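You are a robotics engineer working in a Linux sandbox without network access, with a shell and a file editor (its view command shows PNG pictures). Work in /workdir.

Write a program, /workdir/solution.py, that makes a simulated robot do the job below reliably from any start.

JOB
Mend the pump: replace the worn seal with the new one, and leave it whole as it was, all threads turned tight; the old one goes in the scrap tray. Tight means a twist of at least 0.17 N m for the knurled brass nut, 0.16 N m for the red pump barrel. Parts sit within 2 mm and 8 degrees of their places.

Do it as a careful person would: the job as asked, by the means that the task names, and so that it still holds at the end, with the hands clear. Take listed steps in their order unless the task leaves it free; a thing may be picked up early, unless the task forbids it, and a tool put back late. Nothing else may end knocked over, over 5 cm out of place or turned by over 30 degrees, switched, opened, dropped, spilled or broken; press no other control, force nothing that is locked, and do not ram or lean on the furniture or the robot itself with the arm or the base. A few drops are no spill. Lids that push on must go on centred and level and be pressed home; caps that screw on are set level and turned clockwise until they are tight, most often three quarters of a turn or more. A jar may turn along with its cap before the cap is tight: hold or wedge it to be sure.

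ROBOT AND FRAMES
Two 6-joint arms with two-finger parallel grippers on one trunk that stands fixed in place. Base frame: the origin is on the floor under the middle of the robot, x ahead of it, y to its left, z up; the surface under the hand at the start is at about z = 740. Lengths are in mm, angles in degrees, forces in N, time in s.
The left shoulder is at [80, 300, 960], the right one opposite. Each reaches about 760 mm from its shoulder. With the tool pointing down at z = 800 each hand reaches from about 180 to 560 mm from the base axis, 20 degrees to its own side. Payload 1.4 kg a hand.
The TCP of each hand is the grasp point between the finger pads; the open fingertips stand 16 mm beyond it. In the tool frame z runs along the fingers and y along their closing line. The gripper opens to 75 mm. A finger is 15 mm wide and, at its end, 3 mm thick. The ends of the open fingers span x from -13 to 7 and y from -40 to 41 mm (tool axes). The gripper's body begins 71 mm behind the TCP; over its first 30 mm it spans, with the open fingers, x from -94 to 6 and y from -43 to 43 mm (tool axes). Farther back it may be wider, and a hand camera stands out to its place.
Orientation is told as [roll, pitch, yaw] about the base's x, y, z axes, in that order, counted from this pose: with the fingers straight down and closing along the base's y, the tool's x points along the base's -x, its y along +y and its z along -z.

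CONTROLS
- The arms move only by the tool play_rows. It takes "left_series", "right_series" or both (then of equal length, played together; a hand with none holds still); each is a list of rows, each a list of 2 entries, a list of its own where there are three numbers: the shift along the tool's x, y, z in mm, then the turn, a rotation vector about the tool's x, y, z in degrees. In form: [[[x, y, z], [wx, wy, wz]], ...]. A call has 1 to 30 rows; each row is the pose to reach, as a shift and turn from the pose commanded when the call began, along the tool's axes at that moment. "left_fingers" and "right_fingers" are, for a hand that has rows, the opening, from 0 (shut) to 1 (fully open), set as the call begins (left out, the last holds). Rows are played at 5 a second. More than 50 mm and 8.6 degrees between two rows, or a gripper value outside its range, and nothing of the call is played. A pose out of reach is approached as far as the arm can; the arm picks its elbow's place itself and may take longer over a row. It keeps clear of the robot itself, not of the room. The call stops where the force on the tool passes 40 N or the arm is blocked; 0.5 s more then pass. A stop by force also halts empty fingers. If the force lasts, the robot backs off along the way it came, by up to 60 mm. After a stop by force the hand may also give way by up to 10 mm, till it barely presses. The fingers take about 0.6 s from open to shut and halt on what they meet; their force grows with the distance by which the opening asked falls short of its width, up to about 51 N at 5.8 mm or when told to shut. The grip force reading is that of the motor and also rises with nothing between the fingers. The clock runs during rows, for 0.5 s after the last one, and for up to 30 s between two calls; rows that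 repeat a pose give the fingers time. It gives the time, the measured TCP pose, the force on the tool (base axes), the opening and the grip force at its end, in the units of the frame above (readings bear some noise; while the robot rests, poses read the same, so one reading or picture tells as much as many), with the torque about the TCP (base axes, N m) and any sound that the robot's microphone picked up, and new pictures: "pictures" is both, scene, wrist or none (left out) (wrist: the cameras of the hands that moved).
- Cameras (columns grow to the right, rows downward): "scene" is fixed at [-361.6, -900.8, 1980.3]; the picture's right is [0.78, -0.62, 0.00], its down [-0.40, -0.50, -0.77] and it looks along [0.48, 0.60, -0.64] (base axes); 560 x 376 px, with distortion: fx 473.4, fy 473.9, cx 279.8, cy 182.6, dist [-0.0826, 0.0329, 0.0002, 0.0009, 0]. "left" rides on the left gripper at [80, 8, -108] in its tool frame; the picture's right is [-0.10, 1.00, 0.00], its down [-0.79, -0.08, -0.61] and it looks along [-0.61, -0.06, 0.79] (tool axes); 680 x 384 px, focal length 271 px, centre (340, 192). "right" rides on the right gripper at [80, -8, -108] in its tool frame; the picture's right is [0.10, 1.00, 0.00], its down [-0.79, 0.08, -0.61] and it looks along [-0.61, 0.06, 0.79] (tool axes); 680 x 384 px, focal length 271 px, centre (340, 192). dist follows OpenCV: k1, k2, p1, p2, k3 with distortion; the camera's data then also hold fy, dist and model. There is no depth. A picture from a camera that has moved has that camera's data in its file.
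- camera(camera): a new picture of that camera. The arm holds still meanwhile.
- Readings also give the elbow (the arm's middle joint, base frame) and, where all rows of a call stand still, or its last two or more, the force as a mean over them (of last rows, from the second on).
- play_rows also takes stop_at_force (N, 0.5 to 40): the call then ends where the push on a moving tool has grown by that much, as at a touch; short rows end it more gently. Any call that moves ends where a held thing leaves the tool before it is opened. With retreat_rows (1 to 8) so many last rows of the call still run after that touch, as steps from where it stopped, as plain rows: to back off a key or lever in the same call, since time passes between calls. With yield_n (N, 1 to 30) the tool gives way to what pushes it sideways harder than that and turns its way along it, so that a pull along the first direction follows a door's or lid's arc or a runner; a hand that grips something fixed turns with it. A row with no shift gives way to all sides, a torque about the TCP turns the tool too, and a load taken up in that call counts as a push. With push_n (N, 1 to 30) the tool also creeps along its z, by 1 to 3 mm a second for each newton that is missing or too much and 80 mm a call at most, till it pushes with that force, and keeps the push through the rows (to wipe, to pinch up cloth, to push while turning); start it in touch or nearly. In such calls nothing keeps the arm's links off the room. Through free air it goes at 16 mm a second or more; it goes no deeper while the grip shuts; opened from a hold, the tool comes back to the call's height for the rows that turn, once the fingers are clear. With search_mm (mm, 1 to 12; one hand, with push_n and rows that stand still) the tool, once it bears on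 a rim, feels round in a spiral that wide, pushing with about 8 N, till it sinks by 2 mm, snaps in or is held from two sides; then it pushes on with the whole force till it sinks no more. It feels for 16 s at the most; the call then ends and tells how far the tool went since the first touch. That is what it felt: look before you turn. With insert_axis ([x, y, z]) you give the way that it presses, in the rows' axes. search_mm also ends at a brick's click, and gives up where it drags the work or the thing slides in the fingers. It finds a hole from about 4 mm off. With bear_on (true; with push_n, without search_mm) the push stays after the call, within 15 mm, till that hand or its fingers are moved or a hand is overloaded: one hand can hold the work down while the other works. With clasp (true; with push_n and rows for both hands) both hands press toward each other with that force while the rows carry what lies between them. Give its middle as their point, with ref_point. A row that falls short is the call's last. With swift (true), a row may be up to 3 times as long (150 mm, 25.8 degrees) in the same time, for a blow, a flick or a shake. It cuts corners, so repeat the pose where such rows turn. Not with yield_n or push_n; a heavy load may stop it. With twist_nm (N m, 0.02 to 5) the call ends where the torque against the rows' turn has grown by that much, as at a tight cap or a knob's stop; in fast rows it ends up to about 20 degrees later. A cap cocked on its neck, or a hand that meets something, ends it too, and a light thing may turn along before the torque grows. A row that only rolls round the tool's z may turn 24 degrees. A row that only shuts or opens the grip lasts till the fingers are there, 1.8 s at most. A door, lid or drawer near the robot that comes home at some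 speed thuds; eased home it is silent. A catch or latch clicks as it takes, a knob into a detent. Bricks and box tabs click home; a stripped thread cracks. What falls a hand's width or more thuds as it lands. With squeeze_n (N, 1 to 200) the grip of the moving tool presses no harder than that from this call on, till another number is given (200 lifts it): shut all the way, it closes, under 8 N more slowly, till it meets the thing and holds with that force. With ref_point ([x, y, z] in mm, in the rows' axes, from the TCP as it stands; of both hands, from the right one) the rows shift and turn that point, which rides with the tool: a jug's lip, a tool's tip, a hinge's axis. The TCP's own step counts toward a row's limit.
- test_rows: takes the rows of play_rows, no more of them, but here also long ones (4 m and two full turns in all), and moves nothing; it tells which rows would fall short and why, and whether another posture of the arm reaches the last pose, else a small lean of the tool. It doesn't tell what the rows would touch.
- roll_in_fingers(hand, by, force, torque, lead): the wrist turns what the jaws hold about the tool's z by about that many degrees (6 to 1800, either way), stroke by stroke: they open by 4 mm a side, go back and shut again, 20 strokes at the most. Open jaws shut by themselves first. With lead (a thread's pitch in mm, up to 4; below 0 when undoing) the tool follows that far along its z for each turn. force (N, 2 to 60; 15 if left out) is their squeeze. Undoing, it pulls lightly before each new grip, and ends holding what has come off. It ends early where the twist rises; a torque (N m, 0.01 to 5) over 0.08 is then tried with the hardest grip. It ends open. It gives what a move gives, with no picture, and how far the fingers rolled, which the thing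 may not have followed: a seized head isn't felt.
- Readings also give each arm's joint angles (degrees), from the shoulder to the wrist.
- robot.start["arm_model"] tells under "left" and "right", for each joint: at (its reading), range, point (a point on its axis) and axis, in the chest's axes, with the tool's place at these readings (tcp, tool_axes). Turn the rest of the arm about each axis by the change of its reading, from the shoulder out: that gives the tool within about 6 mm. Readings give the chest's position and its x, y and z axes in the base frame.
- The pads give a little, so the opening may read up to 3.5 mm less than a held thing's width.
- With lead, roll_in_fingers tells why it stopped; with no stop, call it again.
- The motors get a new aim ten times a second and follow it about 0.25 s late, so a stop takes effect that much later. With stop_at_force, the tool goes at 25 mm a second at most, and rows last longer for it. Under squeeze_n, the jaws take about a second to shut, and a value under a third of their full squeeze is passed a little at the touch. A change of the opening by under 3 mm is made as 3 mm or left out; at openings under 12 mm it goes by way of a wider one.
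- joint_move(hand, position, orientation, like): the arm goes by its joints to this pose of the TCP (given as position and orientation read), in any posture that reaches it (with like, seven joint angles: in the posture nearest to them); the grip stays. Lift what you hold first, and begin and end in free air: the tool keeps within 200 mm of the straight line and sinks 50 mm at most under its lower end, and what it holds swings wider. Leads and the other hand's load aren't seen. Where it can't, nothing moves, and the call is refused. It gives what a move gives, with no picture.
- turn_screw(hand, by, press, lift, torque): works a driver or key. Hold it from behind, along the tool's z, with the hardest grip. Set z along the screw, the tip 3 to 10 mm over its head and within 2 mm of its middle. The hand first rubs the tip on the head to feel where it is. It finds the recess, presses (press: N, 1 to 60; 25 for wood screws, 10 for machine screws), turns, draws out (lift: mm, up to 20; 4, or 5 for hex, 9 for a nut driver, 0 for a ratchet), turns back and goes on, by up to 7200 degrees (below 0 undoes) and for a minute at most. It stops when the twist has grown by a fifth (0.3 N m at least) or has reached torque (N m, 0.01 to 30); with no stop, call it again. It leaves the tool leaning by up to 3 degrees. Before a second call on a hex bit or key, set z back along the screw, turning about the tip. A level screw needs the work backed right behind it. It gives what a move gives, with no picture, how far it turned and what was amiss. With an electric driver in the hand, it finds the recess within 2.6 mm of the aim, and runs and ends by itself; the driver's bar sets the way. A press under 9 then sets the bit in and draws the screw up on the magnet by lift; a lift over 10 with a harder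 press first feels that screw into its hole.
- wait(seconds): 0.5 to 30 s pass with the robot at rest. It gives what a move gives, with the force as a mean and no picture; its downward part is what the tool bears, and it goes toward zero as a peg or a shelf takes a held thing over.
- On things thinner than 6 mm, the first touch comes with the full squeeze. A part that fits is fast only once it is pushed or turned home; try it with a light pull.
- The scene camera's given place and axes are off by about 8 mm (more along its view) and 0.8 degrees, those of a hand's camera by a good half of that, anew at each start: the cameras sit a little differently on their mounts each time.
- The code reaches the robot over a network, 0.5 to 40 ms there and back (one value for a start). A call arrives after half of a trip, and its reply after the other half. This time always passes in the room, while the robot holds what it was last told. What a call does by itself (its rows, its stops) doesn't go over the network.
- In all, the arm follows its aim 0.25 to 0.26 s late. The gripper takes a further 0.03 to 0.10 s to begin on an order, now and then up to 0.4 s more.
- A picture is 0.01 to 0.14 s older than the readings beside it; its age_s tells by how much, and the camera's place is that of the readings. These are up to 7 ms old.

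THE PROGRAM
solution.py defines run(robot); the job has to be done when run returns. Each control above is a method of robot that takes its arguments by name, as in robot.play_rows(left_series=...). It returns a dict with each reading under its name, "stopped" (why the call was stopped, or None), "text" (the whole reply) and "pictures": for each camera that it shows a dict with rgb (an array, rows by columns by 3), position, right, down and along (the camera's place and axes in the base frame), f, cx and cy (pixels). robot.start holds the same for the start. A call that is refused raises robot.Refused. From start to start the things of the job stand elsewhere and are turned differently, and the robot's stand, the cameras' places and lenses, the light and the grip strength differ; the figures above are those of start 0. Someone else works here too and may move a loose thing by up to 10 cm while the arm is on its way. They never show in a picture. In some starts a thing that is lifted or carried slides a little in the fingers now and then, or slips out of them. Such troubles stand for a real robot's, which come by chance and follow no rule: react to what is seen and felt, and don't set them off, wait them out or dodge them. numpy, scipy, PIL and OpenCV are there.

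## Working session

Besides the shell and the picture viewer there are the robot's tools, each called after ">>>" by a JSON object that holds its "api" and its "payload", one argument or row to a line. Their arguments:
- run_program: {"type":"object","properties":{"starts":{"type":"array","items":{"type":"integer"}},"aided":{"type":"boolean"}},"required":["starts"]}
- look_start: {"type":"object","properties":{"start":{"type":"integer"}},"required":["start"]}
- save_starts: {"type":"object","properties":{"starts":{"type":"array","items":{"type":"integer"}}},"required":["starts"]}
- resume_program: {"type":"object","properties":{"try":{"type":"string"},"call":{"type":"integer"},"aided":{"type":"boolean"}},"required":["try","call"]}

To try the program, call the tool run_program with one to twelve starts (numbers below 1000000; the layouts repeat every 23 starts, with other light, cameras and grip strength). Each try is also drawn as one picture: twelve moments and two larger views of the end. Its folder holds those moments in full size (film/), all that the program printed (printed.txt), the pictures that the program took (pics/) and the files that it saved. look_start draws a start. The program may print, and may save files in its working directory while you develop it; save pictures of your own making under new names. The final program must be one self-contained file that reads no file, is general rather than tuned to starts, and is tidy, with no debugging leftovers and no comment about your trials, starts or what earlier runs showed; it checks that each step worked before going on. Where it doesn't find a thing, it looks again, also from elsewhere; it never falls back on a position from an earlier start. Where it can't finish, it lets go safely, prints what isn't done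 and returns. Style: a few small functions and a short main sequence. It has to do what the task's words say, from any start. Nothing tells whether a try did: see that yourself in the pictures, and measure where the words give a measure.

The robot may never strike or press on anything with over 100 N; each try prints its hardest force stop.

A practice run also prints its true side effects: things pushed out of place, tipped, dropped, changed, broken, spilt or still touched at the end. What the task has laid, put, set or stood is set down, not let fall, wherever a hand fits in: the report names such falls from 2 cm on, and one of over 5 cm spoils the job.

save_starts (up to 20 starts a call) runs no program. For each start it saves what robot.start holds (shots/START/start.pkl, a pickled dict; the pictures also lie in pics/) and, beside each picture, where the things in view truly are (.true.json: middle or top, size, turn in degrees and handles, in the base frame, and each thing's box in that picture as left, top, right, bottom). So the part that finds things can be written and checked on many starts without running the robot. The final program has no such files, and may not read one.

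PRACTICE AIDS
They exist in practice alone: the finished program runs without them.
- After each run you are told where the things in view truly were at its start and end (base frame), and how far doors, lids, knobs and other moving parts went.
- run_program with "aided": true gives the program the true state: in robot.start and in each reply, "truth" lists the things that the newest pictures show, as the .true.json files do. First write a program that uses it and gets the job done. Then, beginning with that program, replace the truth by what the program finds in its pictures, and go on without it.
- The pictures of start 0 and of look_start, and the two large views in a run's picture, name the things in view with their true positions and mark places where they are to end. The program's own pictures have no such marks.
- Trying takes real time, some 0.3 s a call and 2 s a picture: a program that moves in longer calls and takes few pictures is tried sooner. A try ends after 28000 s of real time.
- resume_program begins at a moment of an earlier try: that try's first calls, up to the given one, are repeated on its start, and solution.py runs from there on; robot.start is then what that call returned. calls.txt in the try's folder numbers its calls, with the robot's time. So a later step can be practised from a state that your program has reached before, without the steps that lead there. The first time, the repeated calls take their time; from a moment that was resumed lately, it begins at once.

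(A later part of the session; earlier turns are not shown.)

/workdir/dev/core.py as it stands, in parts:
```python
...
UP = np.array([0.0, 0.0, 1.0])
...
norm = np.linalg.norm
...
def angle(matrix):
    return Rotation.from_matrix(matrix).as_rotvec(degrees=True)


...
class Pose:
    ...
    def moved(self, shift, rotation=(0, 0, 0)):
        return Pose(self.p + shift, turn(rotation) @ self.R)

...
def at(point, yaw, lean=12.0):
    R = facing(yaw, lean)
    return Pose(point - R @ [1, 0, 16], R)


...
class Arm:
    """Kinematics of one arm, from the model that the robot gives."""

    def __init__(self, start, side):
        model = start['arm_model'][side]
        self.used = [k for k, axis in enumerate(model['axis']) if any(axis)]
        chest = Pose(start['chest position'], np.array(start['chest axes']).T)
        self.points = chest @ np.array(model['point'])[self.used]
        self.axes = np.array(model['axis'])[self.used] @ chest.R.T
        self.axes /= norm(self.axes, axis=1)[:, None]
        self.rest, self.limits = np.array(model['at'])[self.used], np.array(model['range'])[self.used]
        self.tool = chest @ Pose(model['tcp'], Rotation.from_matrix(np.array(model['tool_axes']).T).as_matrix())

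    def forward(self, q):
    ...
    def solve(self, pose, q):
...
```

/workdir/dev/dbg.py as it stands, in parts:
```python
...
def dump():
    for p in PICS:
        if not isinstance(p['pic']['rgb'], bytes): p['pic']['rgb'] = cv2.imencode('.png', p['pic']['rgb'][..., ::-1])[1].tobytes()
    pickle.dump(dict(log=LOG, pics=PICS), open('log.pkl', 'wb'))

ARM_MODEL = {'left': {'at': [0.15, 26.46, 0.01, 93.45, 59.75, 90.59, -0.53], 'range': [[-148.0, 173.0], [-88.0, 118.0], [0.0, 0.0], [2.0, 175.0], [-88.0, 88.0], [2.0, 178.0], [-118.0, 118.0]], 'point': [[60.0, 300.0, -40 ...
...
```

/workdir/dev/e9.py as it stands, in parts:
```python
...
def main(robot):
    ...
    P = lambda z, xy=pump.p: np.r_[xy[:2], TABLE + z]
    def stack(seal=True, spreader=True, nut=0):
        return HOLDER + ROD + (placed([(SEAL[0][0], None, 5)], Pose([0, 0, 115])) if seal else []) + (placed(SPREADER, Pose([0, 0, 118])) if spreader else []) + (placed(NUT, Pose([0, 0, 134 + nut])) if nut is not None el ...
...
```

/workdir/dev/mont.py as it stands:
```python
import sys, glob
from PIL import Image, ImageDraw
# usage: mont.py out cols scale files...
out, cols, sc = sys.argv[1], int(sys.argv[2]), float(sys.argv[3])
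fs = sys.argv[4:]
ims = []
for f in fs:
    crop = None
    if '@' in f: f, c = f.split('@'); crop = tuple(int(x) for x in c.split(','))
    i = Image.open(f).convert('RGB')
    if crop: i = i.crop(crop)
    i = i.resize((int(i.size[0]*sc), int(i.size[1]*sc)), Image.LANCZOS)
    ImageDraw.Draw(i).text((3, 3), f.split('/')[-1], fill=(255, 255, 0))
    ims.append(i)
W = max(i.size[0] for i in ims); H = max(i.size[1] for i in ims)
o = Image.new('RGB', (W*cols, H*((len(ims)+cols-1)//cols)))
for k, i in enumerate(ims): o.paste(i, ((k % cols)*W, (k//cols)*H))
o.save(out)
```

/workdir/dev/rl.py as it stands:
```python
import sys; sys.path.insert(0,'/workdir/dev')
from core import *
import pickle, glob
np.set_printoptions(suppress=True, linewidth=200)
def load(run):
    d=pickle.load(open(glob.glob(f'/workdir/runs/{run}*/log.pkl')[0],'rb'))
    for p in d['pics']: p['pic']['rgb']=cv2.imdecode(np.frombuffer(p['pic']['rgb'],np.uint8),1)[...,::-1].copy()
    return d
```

View /tmp/a.png

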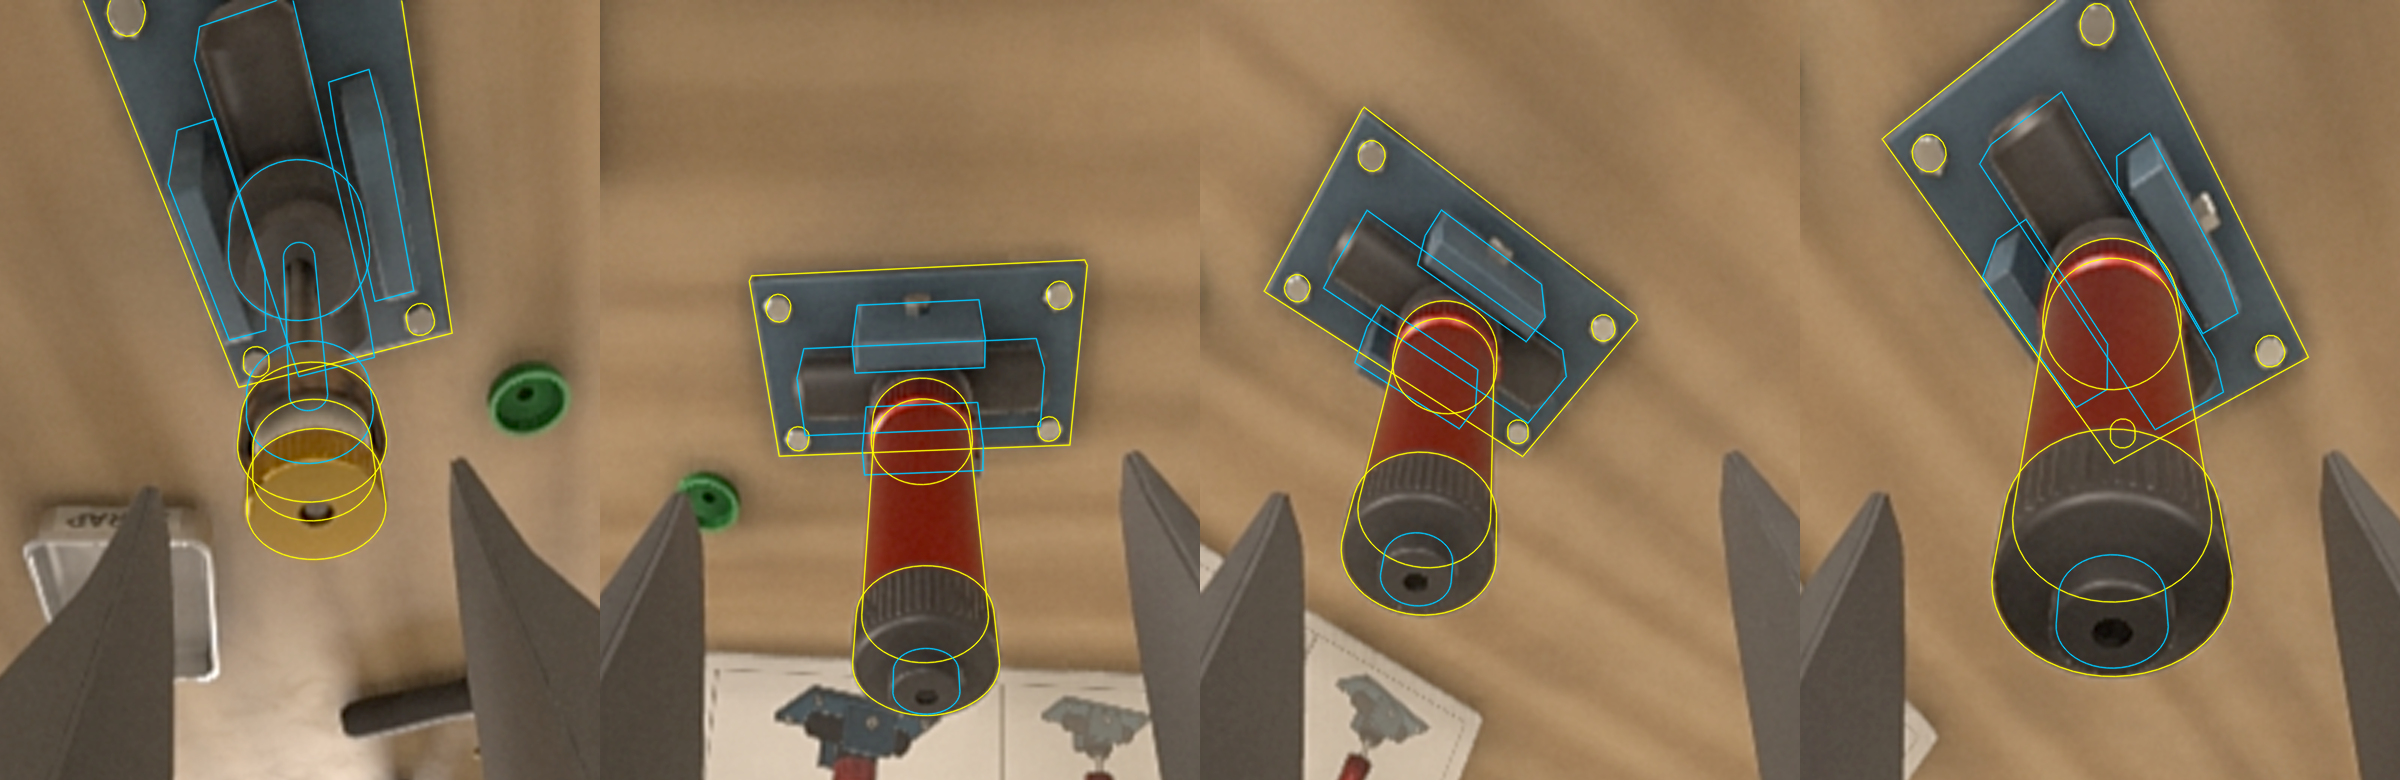

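```bash
cd /workdir; ls shots/3/pics; python3 dev/mont.py /tmp/m.png 6 0.45 $(for s in $(seq 0 22); do ls shots/$s/pics/*left.png; done)
```

```text
000_left.json
000_left.png
000_left.true.json
000_right.json
000_right.png
000_right.true.json
000_scene.json
000_scene.png
000_scene.true.json
```

View /tmp/m.png

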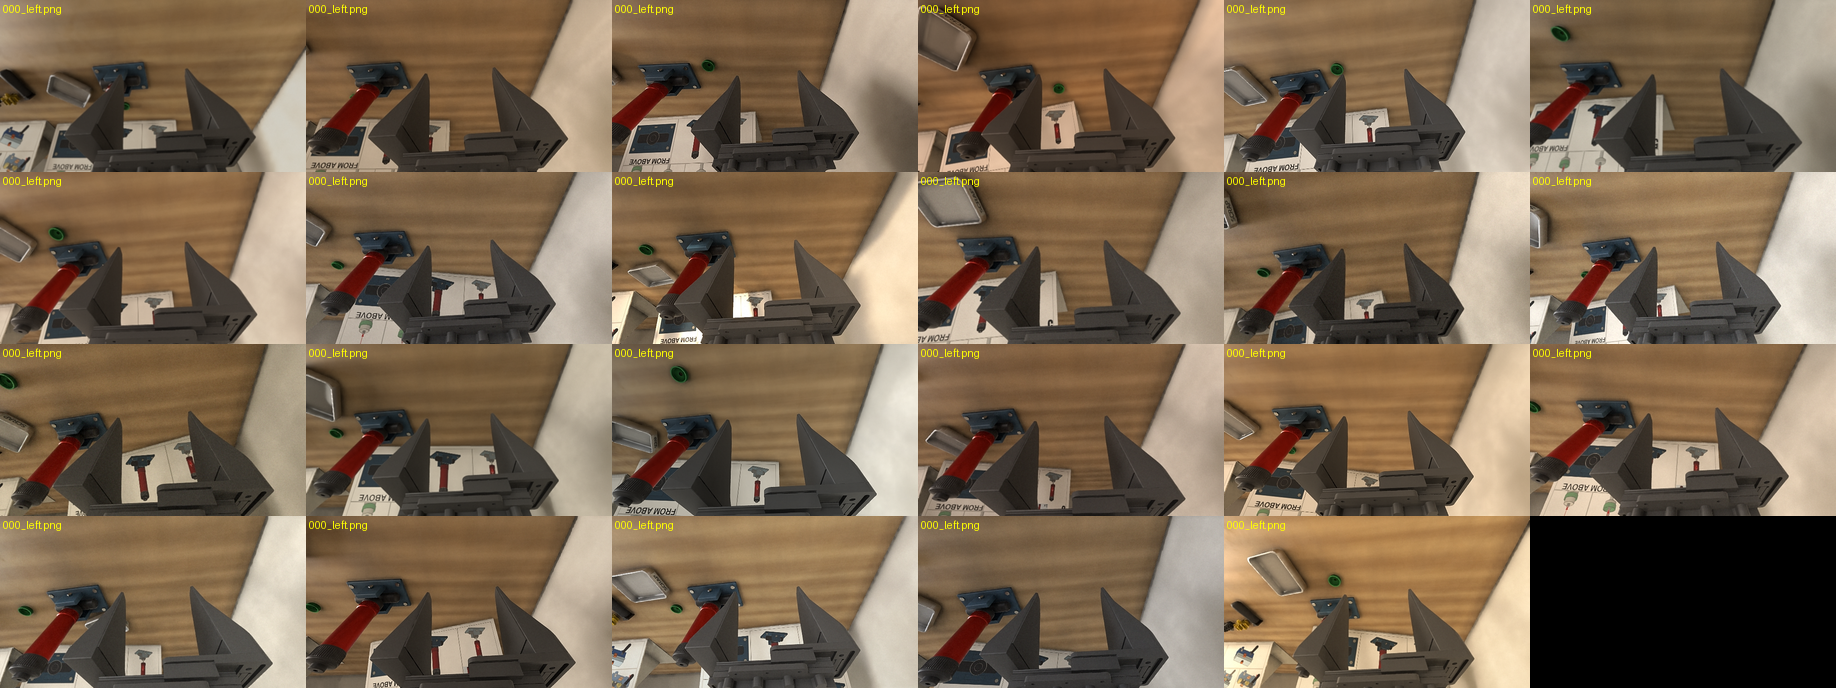

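```bash
cd /workdir/dev; cat > col.py <<'EOF'
from rl import *
import json
WOOD=np.array([150,112,72.])
def ab(rgb):
    l=np.log(rgb+4.); return np.stack([l[...,0]-l[...,1],l[...,2]-l[...,1],rgb.mean(-1)],-1)
S={}
def add(k,px): S.setdefault(k,[]).append(px.reshape(-1,3))
for s in range(23):
    for cam in ('left','right'):
        rgb=cv2.imread(f'/workdir/shots/{s}/pics/000_{cam}.png')[...,::-1].astype(np.float32)
        rgb=cv2.GaussianBlur(rgb,(0,0),.8)
        med=np.median(rgb[:110,200:480].reshape(-1,3),0); rgb=rgb*WOOD/med; A=ab(rgb)
        if cam=='left': add('wood',A[:90,200:480]); 
        for t in json.load(open(f'/workdir/shots/{s}/pics/000_{cam}.true.json'))['things']:
            if 'box' not in t: continue
            x0,y0,x1,y1=t['box']; cx,cy=(x0+x1)//2,(y0+y1)//2; w,h=x1-x0,y1-y0
            if x0<3 or x1>676 or y0<3: continue
            if t['name'] in('new seal','scrap tray','red pump barrel'):
                r=.25 if t['name']!='red pump barrel' else .05
                add(t['name'],A[cy-int(h*r):cy+int(h*r)+1,cx-int(w*r):cx+int(w*r)+1])
d=load('011'); g=WOOD/np.median(d['pics'][5]['pic']['rgb'][:60,200:480].reshape(-1,3),0); print('gain',g)
for k,name,(x0,y0,x1,y1) in ((5,'nut',(328,88,352,96)),(0,'nuttop',(325,185,355,192)),(0,'nutside',(328,156,356,162)),(12,'spr',(330,145,352,158)),(12,'shadowwood',(290,120,315,150)),(16,'worn',(328,95,338,118)),(24,'plate',(300,52,310,72)),(24,'finger',(255,195,280,218))):
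    add(name,ab(cv2.GaussianBlur(d['pics'][k]['pic']['rgb'].astype(np.float32),(0,0),.8)*g)[y0:y1,x0:x1])
for k,v in S.items():
    v=np.vstack(v); print(k,len(v),'a',np.percentile(v[:,0],[2,15,50,85,98]).round(2),'b',np.percentile(v[:,1],[2,15,50,85,98]).round(2),'L',np.percentile(v[:,2],[2,50,98]).round())
print([np.median(x,0).round(2).tolist() for x in S['scrap tray']])
EOF
python3 col.py
cat > r2.py <<'EOF'
from rl import *
exec(open('dbg.py').read().split('ARM_MODEL =')[1].split('\n')[0].join(['ARM_MODEL =','']))
arm=Arm({'arm_model':ARM_MODEL,'chest position':[0,0,960],'chest axes':np.eye(3).tolist()},'left')
arm.limits=arm.limits+[3,-3]; arm.limits[2,1]=160
for z in (0,60,160,250):
  print('z',z)
  for lean in (5,12,20,28,35):
    row=[]
    for rel in (0,30,60,90,110):
        ok=[r for r in range(150,720,10) if arm.solve(at(np.array([60+r,300,740+z]),rel,lean),arm.rest) is not None]
        row.append(f'{ok[0]}-{ok[-1]}' if ok else '-')
    print('  lean',lean,row)
EOF
python3 r2.py
```

```text
gain [1.28205128 1.31764706 1.35849057]
wood 579600 a [0.26 0.27 0.28 0.3  0.31] b [-0.46 -0.44 -0.42 -0.41 -0.39] L [100. 112. 124.]
new seal 6155 a [-1.11 -0.95 -0.81 -0.66 -0.27] b [-1.15 -0.99 -0.86 -0.73 -0.57] L [13. 30. 67.]
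red pump barrel 3226 a [0.12 1.65 1.75 1.86 1.95] b [-0.85 -0.71 -0.61 -0.48 -0.11] L [38. 44. 63.]
scrap tray 43235 a [0.08 0.1  0.11 0.13 0.22] b [-0.26 -0.16 -0.14 -0.12 -0.08] L [ 63. 119. 171.]
nut 192 a [0.34 0.35 0.36 0.36 0.37] b [-1.42 -1.4  -1.37 -1.33 -1.11] L [ 95.  97. 105.]
nuttop 210 a [0.33 0.35 0.36 0.36 0.61] b [-1.82 -1.39 -1.33 -1.23 -1.12] L [ 33.  94. 101.]
nutside 168 a [0.42 0.48 0.5  0.51 0.52] b [-2.2  -2.   -1.8  -1.45 -1.25] L [63. 65. 84.]
spr 286 a [0.12 0.14 0.16 0.17 0.18] b [-0.28 -0.26 -0.24 -0.22 -0.2 ] L [ 75.  90. 104.]
shadowwood 750 a [0.25 0.26 0.27 0.27 0.28] b [-0.42 -0.41 -0.4  -0.39 -0.38] L [ 89.  98. 101.]
worn 230 a [0.25 0.29 0.34 0.42 0.48] b [-0.63 -0.5  -0.4  -0.33 -0.3 ] L [ 9. 15. 69.]
plate 200 a [0.06 0.08 0.1  0.11 0.13] b [-0.16 -0.13 -0.1  -0.07 -0.06] L [46. 55. 75.]
finger 575 a [0.1  0.11 0.12 0.13 0.21] b [-0.27 -0.18 -0.16 -0.14 -0.12] L [52. 57. 63.]
[[0.14, -0.16, 92.31], [0.13, -0.15, 111.84], [0.13, -0.13, 88.3], [0.12, -0.13, 126.03], [0.1, -0.15, 129.27], [0.13, -0.14, 122.09], [0.09, -0.13, 145.64], [0.1, -0.17, 158.07], [0.12, -0.14, 117.33], [0.11, -0.12, 135.02], [0.12, -0.14, 99.5], [0.11, -0.15, 117.56], [0.1, -0.12, 118.93], [0.11, -0.13, 126.14], [0.1, -0.13, 66.26], [0.1, -0.15, 131.35], [0.13, -0.16, 109.88]]
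z 0
  lean 5 ['150-510', '150-510', '160-520', '170-530', '180-540']
  lean 12 ['180-540', '180-540', '170-530', '170-530', '170-530']
  lean 20 ['220-580', '210-570', '190-550', '170-530', '290-510']
  lean 28 ['250-610', '240-600', '200-570', '150-520', '-']
  lean 35 ['280-640', '260-630', '210-580', '180-520', '-']
z 60
  lean 5 ['150-500', '150-500', '150-510', '150-520', '150-530']
  lean 12 ['150-530', '150-530', '150-530', '150-520', '150-510']
  lean 20 ['190-570', '180-560', '160-540', '150-520', '290-500']
  lean 28 ['230-600', '210-590', '170-560', '150-520', '-']
  lean 35 ['260-640', '240-620', '170-570', '180-510', '-']
z 160
  lean 5 ['150-460', '150-460', '150-470', '150-470', '150-480']
  lean 12 ['150-500', '150-500', '150-490', '150-470', '150-460']
  lean 20 ['150-540', '150-530', '150-510', '150-470', '290-430']
  lean 28 ['150-580', '150-560', '150-530', '150-460', '-']
  lean 35 ['150-610', '150-590', '150-550', '180-450', '-']
z 250
  lean 5 ['150-370', '150-370', '150-360', '180-350', '220-330']
  lean 12 ['150-430', '150-420', '150-400', '190-340', '-']
  lean 20 ['150-490', '150-480', '150-440', '230-320', '-']
  lean 28 ['150-530', '150-520', '150-470', '-', '-']
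  lean 35 ['150-570', '150-550', '160-490', '-', '-']
```

```bash
cd /workdir; ls runs/011_start1/film; python3 -c "
from PIL import Image
import glob
fs=sorted(glob.glob('runs/011_start1/film/*'))
print([Image.open(f).size for f in fs])"; python3 dev/mont.py /tmp/m.png 2 1 $(ls runs/011_start1/film/* | sed -n '2p;9p')
```

```text
00_201s.png
01_223s.png
02_235s.png
03_268s.png
04_303s.png
05_321s.png
06_360s.png
07_379s.png
08_425s.png
09_475s.png
10_501s.png
11_545s.png
[(640, 400), (640, 400), (640, 400), (640, 400), (640, 400), (640, 400), (640, 400), (640, 400), (640, 400), (640, 400), (640, 400), (640, 400)]
```

View /tmp/m.png

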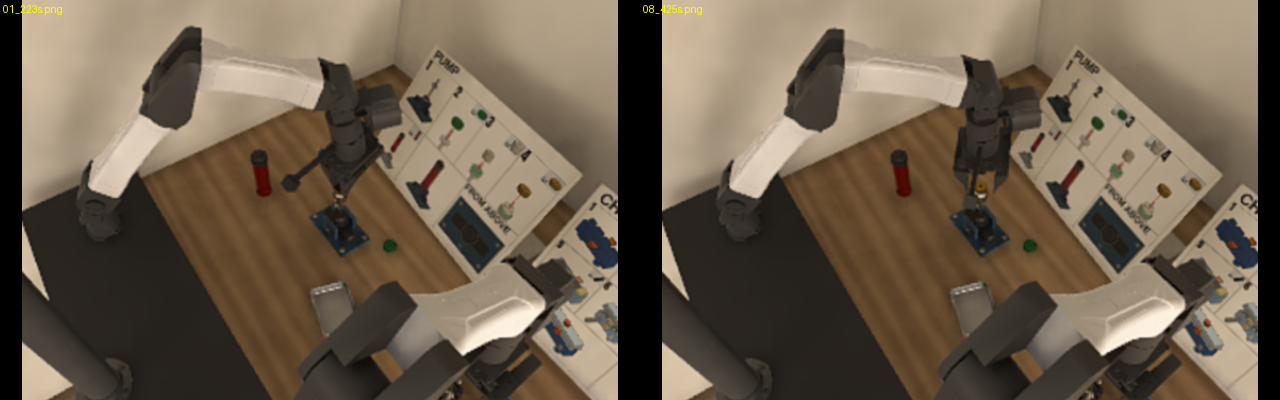

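```bash
cd /workdir/dev; cat >> b3.py <<'EOF'
out=[]
for v in views:
    p,R=moved(v['pose0'],v['d']); mt=v['mt']; Rt=R@mt[1].T
    out.append((v['name'],v['read'],(p-Rt@mt[0]+[477,105,740],Rt)))
pickle.dump(out,open('/tmp/poses.pkl','wb'))
EOF
python3 b3.py >/dev/null; cat > jo.py <<'EOF'
from rl import *
exec(open('dbg.py').read().split('ARM_MODEL =')[1].split('\n')[0].join(['ARM_MODEL =','']))
arm=Arm({'arm_model':ARM_MODEL,'chest position':[0,0,960],'chest axes':np.eye(3).tolist()},'left')
D=[x for x in pickle.load(open('/tmp/poses.pkl','rb'))]
A=[];b=[]
W=np.r_[1,1,1,4,4,4.]
for n,(rp,Rr),(tp,Rt) in D:
    q=arm.solve(Pose(rp,Rr),arm.rest); J=arm.forward(q)[1]
    d=tp-[477,105,740]
    E=np.zeros((6,4)); E[:3,:3]=-np.eye(3); E[:3,3]=-np.radians(np.cross(UP,d)); E[5,3]=-1
    T=np.zeros((6,6)); T[:3,:3]=Rr; T[3:,3:]=Rr
    A.append(np.c_[J,E,T]*W[:,None]); b.append(np.r_[tp-rp,angle(Rt@Rr.T)]*W)
A=np.vstack(A);b=np.concatenate(b)
for name,sig in (('joints',[.5,.5,.5,2,2,5, 1e-3,1e-3,3,1e-3]+[1e-3]*6),('joints+pump',[.5,.5,.5,2,2,5, 50,50,3,50]+[1e-3]*6),('all',[.5,.5,.5,2,2,5, 50,50,3,50,1,1,2,.5,.5,.5])):
    x=np.linalg.lstsq(np.r_[A,np.diag(1/np.array(sig))],np.r_[b,np.zeros(16)],rcond=None)[0]
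    r=(b-A@x).reshape(-1,6)/W
    print(name,x.round(2),'rms',r.std(0).round(2),'raw',(b.reshape(-1,6)/W).std(0).round(2))
print(np.c_[r].round(1))
EOF
python3 jo.py
```

```text
joints [-0.02 -1.48  1.71 -1.13  0.35  2.39  0.   -0.    0.7   0.    0.    0.   -0.    0.   -0.   -0.  ] rms [0.88 1.47 1.23 0.19 0.15 0.2 ] raw [1.71 1.61 0.79 0.44 0.27 0.21]
joints+pump [-0.22 -0.17  0.83 -1.61  0.41  2.94  5.27 -0.49 -5.18  0.78  0.    0.   -0.   -0.   -0.   -0.  ] rms [0.86 1.39 1.08 0.17 0.16 0.2 ] raw [1.71 1.61 0.79 0.44 0.27 0.21]
all [ 0.02  0.28  0.31 -1.43  0.34  2.76  4.16 -2.44 -4.25  0.42  1.39  0.26 -2.26 -0.01 -0.2  -0.08] rms [0.61 1.05 0.86 0.13 0.14 0.2 ] raw [1.71 1.61 0.79 0.44 0.27 0.21]
[[-0.5 -1.2  0.4 -0.  -0.1 -0.2]
 [ 0.4  0.2 -0.5  0.   0.1  0.3]
 [-0.3 -1.2  0.3  0.1 -0.1 -0.1]
 [ 0.  -1.4  0.  -0.1  0.  -0.1]
 [-0.3 -0.7 -1.1  0.2 -0.1 -0.2]
 [-0.4 -1.1  0.3  0.1 -0.  -0.1]
 [-0.1 -0.8 -0.5  0.  -0.1 -0.2]
 [-0.4 -1.  -0.1  0.1 -0.1 -0.1]
 [-0.2 -0.9 -0.   0.1 -0.2 -0.1]
 [ 0.4 -0.7 -0.2 -0.1 -0.1 -0.1]
 [-0.2 -0.7 -0.4 -0.1  0.1 -0.2]
 [ 0.7  0.8 -0.6 -0.2  0.  -0.1]
 [ 0.3  1.2 -1.4  0.2 -0.1 -0.1]
 [ 0.4 -0.5  0.1  0.3 -0.1 -0. ]
 [ 1.1  0.6 -0.9 -0.1  0.1  0.4]
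 [ 0.3  0.7 -0.1 -0.1  0.1  0. ]
 [-0.   0.4  2.2 -0.   0.   0.3]
 [-0.1  2.9  2.7 -0.1 -0.1  0.5]
 [-2.   1.5  1.3  0.3  0.6  0.3]
 [ 1.1  0.4  0.4  0.1  0.1  0.2]
 [-0.  -0.9  0.1  0.1 -0.1 -0.2]
 [-0.9 -0.5  0.4 -0.1 -0.1 -0.1]
 [-0.9 -0.5  0.3  0.  -0.  -0.1]
 [ 0.2  0.1 -0.2 -0.2 -0.  -0. ]
 [ 0.3  0.2 -0.5 -0.1  0.1 -0. ]
 [ 0.3  0.5 -0.9 -0.1  0.   0. ]
 [ 0.5  2.1  0.1  0.1 -0.1  0.3]
 [ 0.5  0.5 -0.5 -0.2 -0.1 -0.2]]
```

```bash
cd /workdir/dev; cat > p1_base.py <<'EOF'
"""Replaces the worn cup seal of a hand pump, guided by the hand cameras."""
from collections import namedtuple

import cv2
import numpy as np
from numpy.linalg import norm
from scipy.optimize import least_squares
from scipy.spatial.transform import Rotation

TABLE = 740.0
UP = np.array([0.0, 0.0, 1.0])
DOWN = np.diag([-1.0, 1.0, -1.0])


class Trouble(Exception):
    """A step cannot be completed."""


class Slipped(Trouble):
    """The carried part has left the fingers."""


# ---------------------------------------------------------------- geometry

def turn(vector):
    return Rotation.from_rotvec(vector, degrees=True).as_matrix()


def angle(matrix):
    return Rotation.from_matrix(matrix).as_rotvec(degrees=True)


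def bearing(vector):
    return np.degrees(np.arctan2(vector[1], vector[0]))


class Pose:
    def __init__(self, p=(0, 0, 0), R=np.eye(3)):
        self.p, self.R = np.array(p, float), R

    def __matmul__(self, other):
        if isinstance(other, Pose):
            return Pose(self.p + self.R @ other.p, self.R @ other.R)
        return other @ self.R.T + self.p

    def inv(self):
        return Pose(-self.R.T @ self.p, self.R.T)

    def moved(self, shift, rotation=(0, 0, 0)):
        return Pose(self.p + shift, turn(rotation) @ self.R)

    def steps_to(self, other, mm, degrees=7.0):
        shift, rotation = other.p - self.p, angle(other.R @ self.R.T)
        n = int(max(1, np.ceil(norm(shift) / mm), np.ceil(norm(rotation) / degrees)))
        return [self.moved(shift * k / n, rotation * k / n) for k in range(1, n + 1)]


def upright(point, yaw=0.0):
    return Pose(point, turn(UP * yaw))


def grasp(tips, lean):
    """The tool in an upright part's frame, with the fingertips `tips` above the part's foot."""
    R = turn([0, -lean, 0]) @ DOWN
    return Pose(UP * tips - R @ [lean / 6 - 2, 0, 16], R)


def lathe(*profile, n=48):
    a = np.linspace(0, 2 * np.pi, n, endpoint=False)
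    return np.vstack([np.c_[r * np.cos(a), r * np.sin(a), np.full(n, z)] for r, z in profile])


def box(xs, ys, zs):
    return np.stack(np.meshgrid(xs, ys, zs), -1).reshape(-1, 3).astype(float)


# ---------------------------------------------------------------- the things of the job
# A body is (points of a convex shape, RGB weights that make it brighter than its background, layer);
# it hides the bodies of its own and of lower layers. A mark is (points, the colour to be seen there).

BLUE, BRIGHT, RED, DARK = (-1, 0, 1), (.5, .5, 0), (1, -1.6, 0), (-1, 0, .5)
GREEN, GREY, BRASS, SHADE = (-1, 1, 0), (-.4, 0, 1), (.2, 1, -1.8), (-.5, -.5, 0)

Thing = namedtuple('Thing', 'name bodies marks width height')
Part = namedtuple('Part', Thing._fields + ('seat', 'tips', 'squeeze', 'pitch'))


def spot(colour, radius, z, bare):
    return [(lathe((radius, z), (radius / 2, z), n=5), colour), (lathe((bare, z), n=12), 'wood')]


def bore(z):
    return lathe((3.3, z), n=16), SHADE, 9


NUT = Part('nut', [(lathe((12.5, .7), (12.5, 9)), BRASS, 7), bore(9)],
           spot('brass', 9, 6, 25), 25, 9, seat=134, tips=2.5, squeeze=30, pitch=1.0)
SPREADER = Part('spreader', [(lathe((11, 0), (11, 16)), GREY, 5), bore(16)],
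                spot('grey', 8, 10, 27), 21, 16, seat=118, tips=10, squeeze=30, pitch=0)
SEAL = Part('new seal', [(lathe((13.7, .3), (14.5, 10)), GREEN, 5)],
            spot('green', 10, 6, 27), 29, 10, seat=115, tips=2.5, squeeze=25, pitch=0)
WORN = SEAL._replace(name='worn seal', bodies=[(lathe((13.9, 1.5), (14.5, 10)), SHADE, 5)], marks=spot('dark', 9, 7, 27))
BARREL = Part('barrel', [(lathe((17.5, 0), (17.5, 13.4)), RED, 10), (lathe((16.6, 13.4), (16.6, 102.4)), RED, 10),
                         (lathe((18.1, 102.4), (18.1, 119.7), (16.6, 121.2)), DARK, 11),
                         (lathe((8, 121.2), (8, 128)), None, 12)],
              [(lathe((9, 5), (9, 40), (9, 80), n=4), 'red'), (lathe((9, 118), n=4), 'dark'), (lathe((34, 0), n=12), 'wood')],
              33, 128, seat=50, tips=62, squeeze=200, pitch=1.5)
HOLDER = Thing('pump', [(box((-38, 38), (-62.4, 62.4), (1.2, 6.9)), BLUE, 0)]
               + [(lathe((4.35, 6.9), (4.35, 12), n=16) + bolt, BRIGHT, 0) for bolt in box((-28.3, 28.3), (-52.6, 52.6), 0)]
               + [(box(xs, (-23, 23), (7, 41)), None, 1) for xs in ((-27, -16), (16, 27))]
               + [(box((-12, 12), (-45, 45), (10, 35)), None, 1), (lathe((18, 35), (18, 50)), None, 1)],
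               [(box((-31, 31), (-40, -30, 30, 40), 7), 'blue'), (lathe((8, 65), (8, 100), (8, 135), n=3), 'red'),
                (np.r_[box((-50, 50), (-50, 0, 50), 0), box((-25, 25), (-75, 75), 0)], 'wood')], 120, 45)
ROD = [(lathe((4, 50), (4, 108)), None, 2), (lathe((12.9, 108), (12.9, 114)), None, 2)]
FLANGE = [(lathe((12.9, 114.8)), GREY, 3), (lathe((3.1, 115), (3.1, 138.4), (2.3, 141)), GREY, 4)]
STUD_TOP = 141.0
TRAY = Thing('scrap tray', [(box((-37, 37), (-49.5, 49.5), (12, 22)), GREY, 0)],
             [(box((-27, 0, 27), (-40, -14, 14, 40), 18), 'grey'),
              (np.r_[box((-58, 58), (-40, 0, 40), 11), box((-25, 25), (-70, 70), 11)], 'wood')], 115, 22)

TIP = np.array([[6.4, 7.5, -11.2], [6.5, 2.65, 16], [5.7, .15, 16], [-4.65, .1, 16], [-17.1, .1, 1.9], [6.5, .1, -11.2]])
SHANK = np.array([[6.4, 7.5, -11.2], [-17.1, .1, 1.9], [6.5, .1, -11.2], [7, 29, -65], [-60, 0, -46], [7, 0, -65], [-60, 29, -65]])


def placed(bodies, pose):
    return [(pose @ points, colour, layer) for points, colour, layer in bodies]


def fingers(width):
    return [((points + [0, width / 2, 0]) * [1, s, 1], colour, layer)
            for points, colour, layer in ((TIP, DARK, 0), (SHANK, None, 1)) for s in (-1, 1)]


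def envelope(width):
    """Points on the underside of the fingers, the gripper's body and its camera."""
    across = np.linspace(-1, 1, 6)
    return np.r_[box((-5, 6), (-width / 2 - 3, width / 2 + 3), 16), box((-25, -10, 6), across * (width / 2 + 9), -10),
                 box(np.linspace(-60, 6, 4), across * (width / 2 + 20), -45),
                 box(np.linspace(-94, 6, 6), across * 55, -71), box((30, 60, 80, 100), (-12, 8, 28), -92)]


# ---------------------------------------------------------------- seeing

class View:
    """A white-balanced picture, the pose of its camera, and the regions that the hand hides."""

    def __init__(self, picture, gain, camera):
        self.rgb, self.camera = picture['rgb'] * np.float32(gain), camera
        self.f, self.centre = picture['f'], np.array([picture['cx'], picture['cy']]) - .5
        self.masks, self.colours = [], None

    def pixels(self, points):
        return self.f * points[..., :2] / np.maximum(points[..., 2:], 1) + self.centre

    def hull(self, points):
        return cv2.convexHull(self.pixels(points).astype(np.float32))

    def classify(self):
        rgb = cv2.GaussianBlur(self.rgb, (0, 0), .8)
        r, g, b = np.log(rgb + 4).transpose(2, 0, 1)
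        r, b, light = r - g, b - g, rgb.mean(2)
        seen = np.pad(np.ones(np.array(light.shape) - 2, np.uint8), 1)
        for hull in self.masks:
            cv2.fillConvexPoly(seen, np.int32(hull), 0)
        colours = dict(wood=(abs(r - .28) < .09) & (abs(b + .42) < .12) & (light > 50), green=(r < -.3) & (b < -.35),
                       brass=(abs(r - .45) < .35) & (b < -.9), red=r > .95, blue=(r < .03) & (b > -.1),
                       grey=(abs(r - .1) < .1) & (b > -.3) & (light > 55), dark=(abs(r - .3) < .3) & (light < 65))
        return {name: pixels & (seen > 0) for name, pixels in colours.items()}

    def shows(self, colour, points):
        self.colours = self.colours or self.classify()
        image = self.colours[colour]
        uv = np.clip(np.round(self.pixels(self.camera.inv() @ points)), 0, np.array(image.shape[::-1]) - 1).astype(int)
        return image[uv[..., 1], uv[..., 0]]

    def search(self, marks, places):
        """Score and pose of the place where the picture best shows the marks' colours."""
        best = 0, None
        for yaw in range(-90, 90, 15):
            left, score = places, np.ones(len(places))
            for points, colour in marks:
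                score = score * self.shows(colour, left[:, None] + upright((0, 0, 0), yaw) @ points).mean(1)
                left, score = left[score > .15], score[score > .15]
            if len(left) and score.max() > best[0]:
                top = left[np.argmax(score)]
                best = score.max(), upright(left[(score > .9 * score.max()) & (norm(left - top, axis=1) < 20)].mean(0), yaw)
        return best

    def outline(self, bodies, pose, step=2.5):
        """Visible outline samples of each body: its contrast image, model points, outward normals."""
        seen = [pose @ points for points, _, _ in bodies]
        hulls = [self.hull(points) for points in seen]
        for k, (points, colour, layer) in enumerate(bodies):
            if colour is None:
                continue
            uv = self.pixels(seen[k])
            i = cv2.convexHull(uv.astype(np.float32), returnPoints=False).ravel()
            j = np.roll(i, -1)
            side = uv[j] - uv[i]
            length = norm(side, axis=1)
            ends = np.r_[0, np.cumsum(length)]
            s = np.arange(step / 2, ends[-1], max(step, ends[-1] / 400))
            e = np.searchsorted(ends, s) - 1
            t = ((s - ends[e]) / length[e])[:, None]
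            model = points[i[e]] * (1 - t) + points[j[e]] * t
            normal = np.c_[side[e, 1], -side[e, 0]] / length[e, None]
            uv = self.pixels(pose @ model)
            free = np.all((uv > 3) & (uv < np.array(self.rgb.shape[1::-1]) - 4), axis=1)
            for hull in self.masks + [hulls[m] for m, body in enumerate(bodies) if m != k and body[2] >= max(layer, 1)]:
                free &= np.array([cv2.pointPolygonTest(hull, point, True) < -2 for point in uv.tolist()], bool)
            if free.sum() > 1:
                yield self.rgb @ np.float32(colour), model[free], normal[free]

    @staticmethod
    def edges(image, uv, normal, reach):
        """The steepest fall of the image along each normal, and whether it is a clear edge."""
        s = np.arange(-reach - 1.5, reach + 1.6, .5)
        profile = 0
        for along in (-1, 0, 1):
            at = np.float32((uv + along * normal[:, ::-1] * [-1, 1])[:, None] + s[:, None] * normal[:, None])
            profile = profile + cv2.remap(image, at, None, cv2.INTER_LINEAR, borderMode=cv2.BORDER_REPLICATE) / 3
        fall = (profile[:, :-4] + profile[:, 1:-3] - profile[:, 3:-1] - profile[:, 4:]) / 2
        s = s[2:-2]
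        k = 1 + np.argmax((fall * np.exp(-.5 * (s / reach) ** 2))[:, 1:-1], axis=1)
        a, b, c = (fall[np.arange(len(k)), k + d] for d in (-1, 0, 1))
        offset = s[k] + .5 * np.clip((a - c) / np.minimum(2 * (a - 2 * b + c), -1e-6), -1, 1)
        return uv + offset[:, None] * normal, b > max(2, .3 * np.median(b))

    def best_shift(self, bodies, pose, span):
        score = np.zeros((2 * span + 1, 2 * span + 1))
        score[span, span] = 1
        for image, model, normal in self.outline(bodies, pose, 4):
            image = cv2.GaussianBlur(image, (0, 0), 1.5)
            gx, gy = (np.pad(cv2.Sobel(image, -1, *d) / 8, span) for d in ((1, 0), (0, 1)))
            for (u, v), n in zip(np.round(self.pixels(pose @ model)).astype(int), normal):
                window = np.s_[v:v + 2 * span + 1, u:u + 2 * span + 1]
                score += np.clip(-gx[window] * n[0] - gy[window] * n[1], -3, 6)
        return np.array(np.unravel_index(np.argmax(score), score.shape)[::-1]) - span

    def fit(self, bodies, guess, mm, degrees, span):
        """The pose near the guess where the bodies' outline meets the edges, and the share that does."""
        to_camera = self.camera.inv()
        spread = np.r_[np.broadcast_to(mm, 3), np.broadcast_to(degrees, 3)]
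        pose = lambda d: to_camera @ guess.moved(d[:3], d[3:])
        soft = lambda e: np.sign(e) * np.sqrt(np.log1p(e * e))
        d = np.zeros(6)
        depth = (pose(d) @ bodies[0][0])[:, 2].mean()
        d[:3] = self.camera.R[:, :2] @ self.best_shift(bodies, pose(d), span) * depth / self.f
        for reach in (6, 4, 2.5, 2):
            samples = [(model, normal, *self.edges(image, self.pixels(pose(d) @ model), normal, reach))
                       for image, model, normal in self.outline(bodies, pose(d))]
            if not samples:
                return guess, 0.0
            model, normal, found, clear = map(np.concatenate, zip(*samples))
            miss = lambda d: ((self.pixels(pose(d) @ model) - found) * normal).sum(1)[clear]
            d = least_squares(lambda d: np.r_[soft(miss(d) * 5 / reach), d / spread], d).x
        return guess.moved(d[:3], d[3:]), np.sum(abs(miss(d)) < .7) / len(model)


# ---------------------------------------------------------------- the arm

class Arm:
    """Kinematics of one arm, from the model that the robot gives."""

    def __init__(self, start, side):
        model = start['arm_model'][side]
        self.used = [k for k, axis in enumerate(model['axis']) if any(axis)]
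        chest = Pose(start['chest position'], np.array(start['chest axes']).T)
        self.points = chest @ np.array(model['point'])[self.used]
        self.axes = np.array(model['axis'])[self.used] @ chest.R.T
        self.axes /= norm(self.axes, axis=1)[:, None]
        self.rest, self.limits = np.array(model['at'])[self.used], np.array(model['range'])[self.used]
        self.tool = chest @ Pose(model['tcp'], Rotation.from_matrix(np.array(model['tool_axes']).T).as_matrix())

    def forward(self, q):
        """Tool pose and Jacobian."""
        link, points, axes = Pose(), [], []
        for point, axis, R in zip(self.points, self.axes, turn(self.axes * (q - self.rest)[:, None])):
            points.append(link @ point)
            axes.append(link.R @ axis)
            link = link @ Pose(point - R @ point, R)
        tool = link @ self.tool
        return tool, np.c_[np.radians(np.cross(axes, tool.p - np.array(points))), axes].T

    def solve(self, pose, q, margin=0.0):
        """Joint angles for the pose, or None if it is out of reach."""
        for _ in range(15):
            tool, jacobian = self.forward(q)
            miss = np.r_[pose.p - tool.p, angle(pose.R @ tool.R.T)]
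            if norm(miss) < .01:
                return q
            step = np.linalg.lstsq(jacobian, miss, rcond=None)[0]
            q = np.clip(q + step * min(1, 40 / abs(step).max()), *(self.limits + [margin, -margin]).T)
        return None

    def reaches(self, pose):
        q = self.solve(pose, self.rest, 3)
        return q is not None and q[2] < 160

    def outward(self, point):
        return bearing(point - self.points[0])

    def drawn_in(self, pose):
        """The pose, moved towards the shoulder as far as it takes to reach it."""
        inward = turn(UP * self.outward(pose.p)) @ [-1, 0, 0]
        for distance in range(0, 150, 6):
            if self.reaches(pose.moved(inward * distance)):
                return pose.moved(inward * distance)
        raise Trouble('a pose is out of reach')
EOF
cat > t_plan.py <<'EOF'
from p1_base import *
import json,glob,pickle,time
def clearance(pose, width, obstacles):
    pts = pose @ envelope(width)
    return min(np.maximum(norm(pts[:,:2]-p[:2],axis=1)-r, pts[:,2]-TABLE-h).min() for p,r,h in obstacles)
def plan(arm, point, obstacles, width, leans=(15,22,28,35)):
    for lean in leans:
        for gap in (25,12):
            for rel in sorted(range(-105,106,15),key=abs):
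                pose=upright(point,arm.outward(point)+rel)@grasp(2.5,lean)
                if clearance(pose,width,obstacles)>gap and arm.reaches(pose):
                    try:
                        if all(clearance(arm.drawn_in(pose.moved(UP*h)),width,obstacles)>gap for h in (60,110)): return lean,rel,gap
                    except Trouble: pass
rng=np.random.default_rng(0)
for s in range(23):
    st=pickle.load(open(f'/workdir/shots/{s}/start.pkl','rb')); T={}
    for f in glob.glob(f'/workdir/shots/{s}/pics/*.true.json'):
        for t in json.load(open(f))['things']: T.setdefault(t['name'],t)
    g=lambda n:np.r_[T[n]['centre'][:2],TABLE]
    P=g('red pump barrel'); ob=[(P,20,145)]+[(P+[0,y,0],30,42) for y in(-25,25)]+[(P+[x,y,0],12,12) for x in (-28,28) for y in (-52,52)]
    R=turn(UP*T['scrap tray']['yaw']); tr=[(g('scrap tray')+R@[0,y,0],42,22) for y in (-17,17)]
    t=time.time()
    print(s,*[(side,'seal',plan(Arm(st,side),g('new seal'),ob+tr,46),'tray',plan(Arm(st,side),g('scrap tray')+4*UP,ob,40)) for side in ('left','right')],round(time.time()-t,1))
EOF
python3 t_plan.py
```

```text
0 ('left', 'seal', (15, -30, 12), 'tray', (15, 0, 25)) ('right', 'seal', None, 'tray', (22, 0, 25)) 0.2
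1 ('left', 'seal', (22, 15, 12), 'tray', (15, 0, 25)) ('right', 'seal', (22, 0, 12), 'tray', (15, 0, 25)) 0.1
2 ('left', 'seal', (15, 0, 12), 'tray', (15, 0, 25)) ('right', 'seal', (28, 0, 12), 'tray', (15, 0, 25)) 0.1
3 ('left', 'seal', (15, -105, 25), 'tray', (15, 0, 25)) ('right', 'seal', None, 'tray', (15, 0, 25)) 0.1
4 ('left', 'seal', (15, 0, 12), 'tray', (15, 0, 25)) ('right', 'seal', None, 'tray', (15, 0, 25)) 0.1
5 ('left', 'seal', (15, -30, 25), 'tray', (22, 0, 25)) ('right', 'seal', (15, 30, 25), 'tray', (15, 0, 25)) 0.1
6 ('left', 'seal', (35, 30, 12), 'tray', (15, 0, 25)) ('right', 'seal', (35, -15, 12), 'tray', (15, 0, 25)) 0.1
7 ('left', 'seal', (28, 15, 25), 'tray', (15, 0, 25)) ('right', 'seal', (15, 0, 25), 'tray', (15, 0, 25)) 0.2
8 ('left', 'seal', (15, 0, 12), 'tray', (28, 0, 25)) ('right', 'seal', (15, 0, 12), 'tray', (22, 0, 25)) 0.3
9 ('left', 'seal', (15, 0, 25), 'tray', (15, -15, 25)) ('right', 'seal', (15, 0, 25), 'tray', (15, 30, 25)) 0.0
10 ('left', 'seal', (15, 0, 25), 'tray', (15, 0, 25)) ('right', 'seal', (15, 0, 25), 'tray', (15, 0, 25)) 0.0
11 ('left', 'seal', (22, 15, 25), 'tray', (15, 0, 25)) ('right', 'seal', (22, 0, 25), 'tray', (15, 0, 25)) 0.2
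12 ('left', 'seal', (15, 0, 25), 'tray', (15, 0, 25)) ('right', 'seal', (15, 0, 25), 'tray', (15, 0, 25)) 0.0
13 ('left', 'seal', (15, 0, 25), 'tray', (15, 0, 25)) ('right', 'seal', (15, -15, 25), 'tray', (15, 0, 25)) 0.0
14 ('left', 'seal', (15, 0, 25), 'tray', (15, 0, 25)) ('right', 'seal', (15, 0, 25), 'tray', (15, 0, 25)) 0.0
15 ('left', 'seal', (15, 0, 25), 'tray', (22, 0, 25)) ('right', 'seal', (15, 0, 25), 'tray', (15, 0, 25)) 0.1
16 ('left', 'seal', (28, 30, 12), 'tray', (15, 0, 25)) ('right', 'seal', (28, 0, 25), 'tray', (15, 0, 25)) 0.3
17 ('left', 'seal', (15, 15, 25), 'tray', (15, 0, 25)) ('right', 'seal', (15, 0, 25), 'tray', (15, 0, 25)) 0.0
18 ('left', 'seal', (15, 0, 25), 'tray', (15, 0, 12)) ('right', 'seal', (15, 0, 25), 'tray', None) 0.1
19 ('left', 'seal', (28, 0, 25), 'tray', (15, 0, 25)) ('right', 'seal', (15, 0, 25), 'tray', (15, 0, 25)) 0.2
20 ('left', 'seal', (15, 30, 25), 'tray', (15, 0, 25)) ('right', 'seal', (15, 0, 25), 'tray', (15, 0, 25)) 0.0
21 ('left', 'seal', (15, 0, 25), 'tray', (15, 0, 25)) ('right', 'seal', (15, 0, 25), 'tray', (15, 0, 25)) 0.0
22 ('left', 'seal', (15, -75, 12), 'tray', (15, 0, 25)) ('right', 'seal', (28, 0, 12), 'tray', (15, 0, 25)) 0.1
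```

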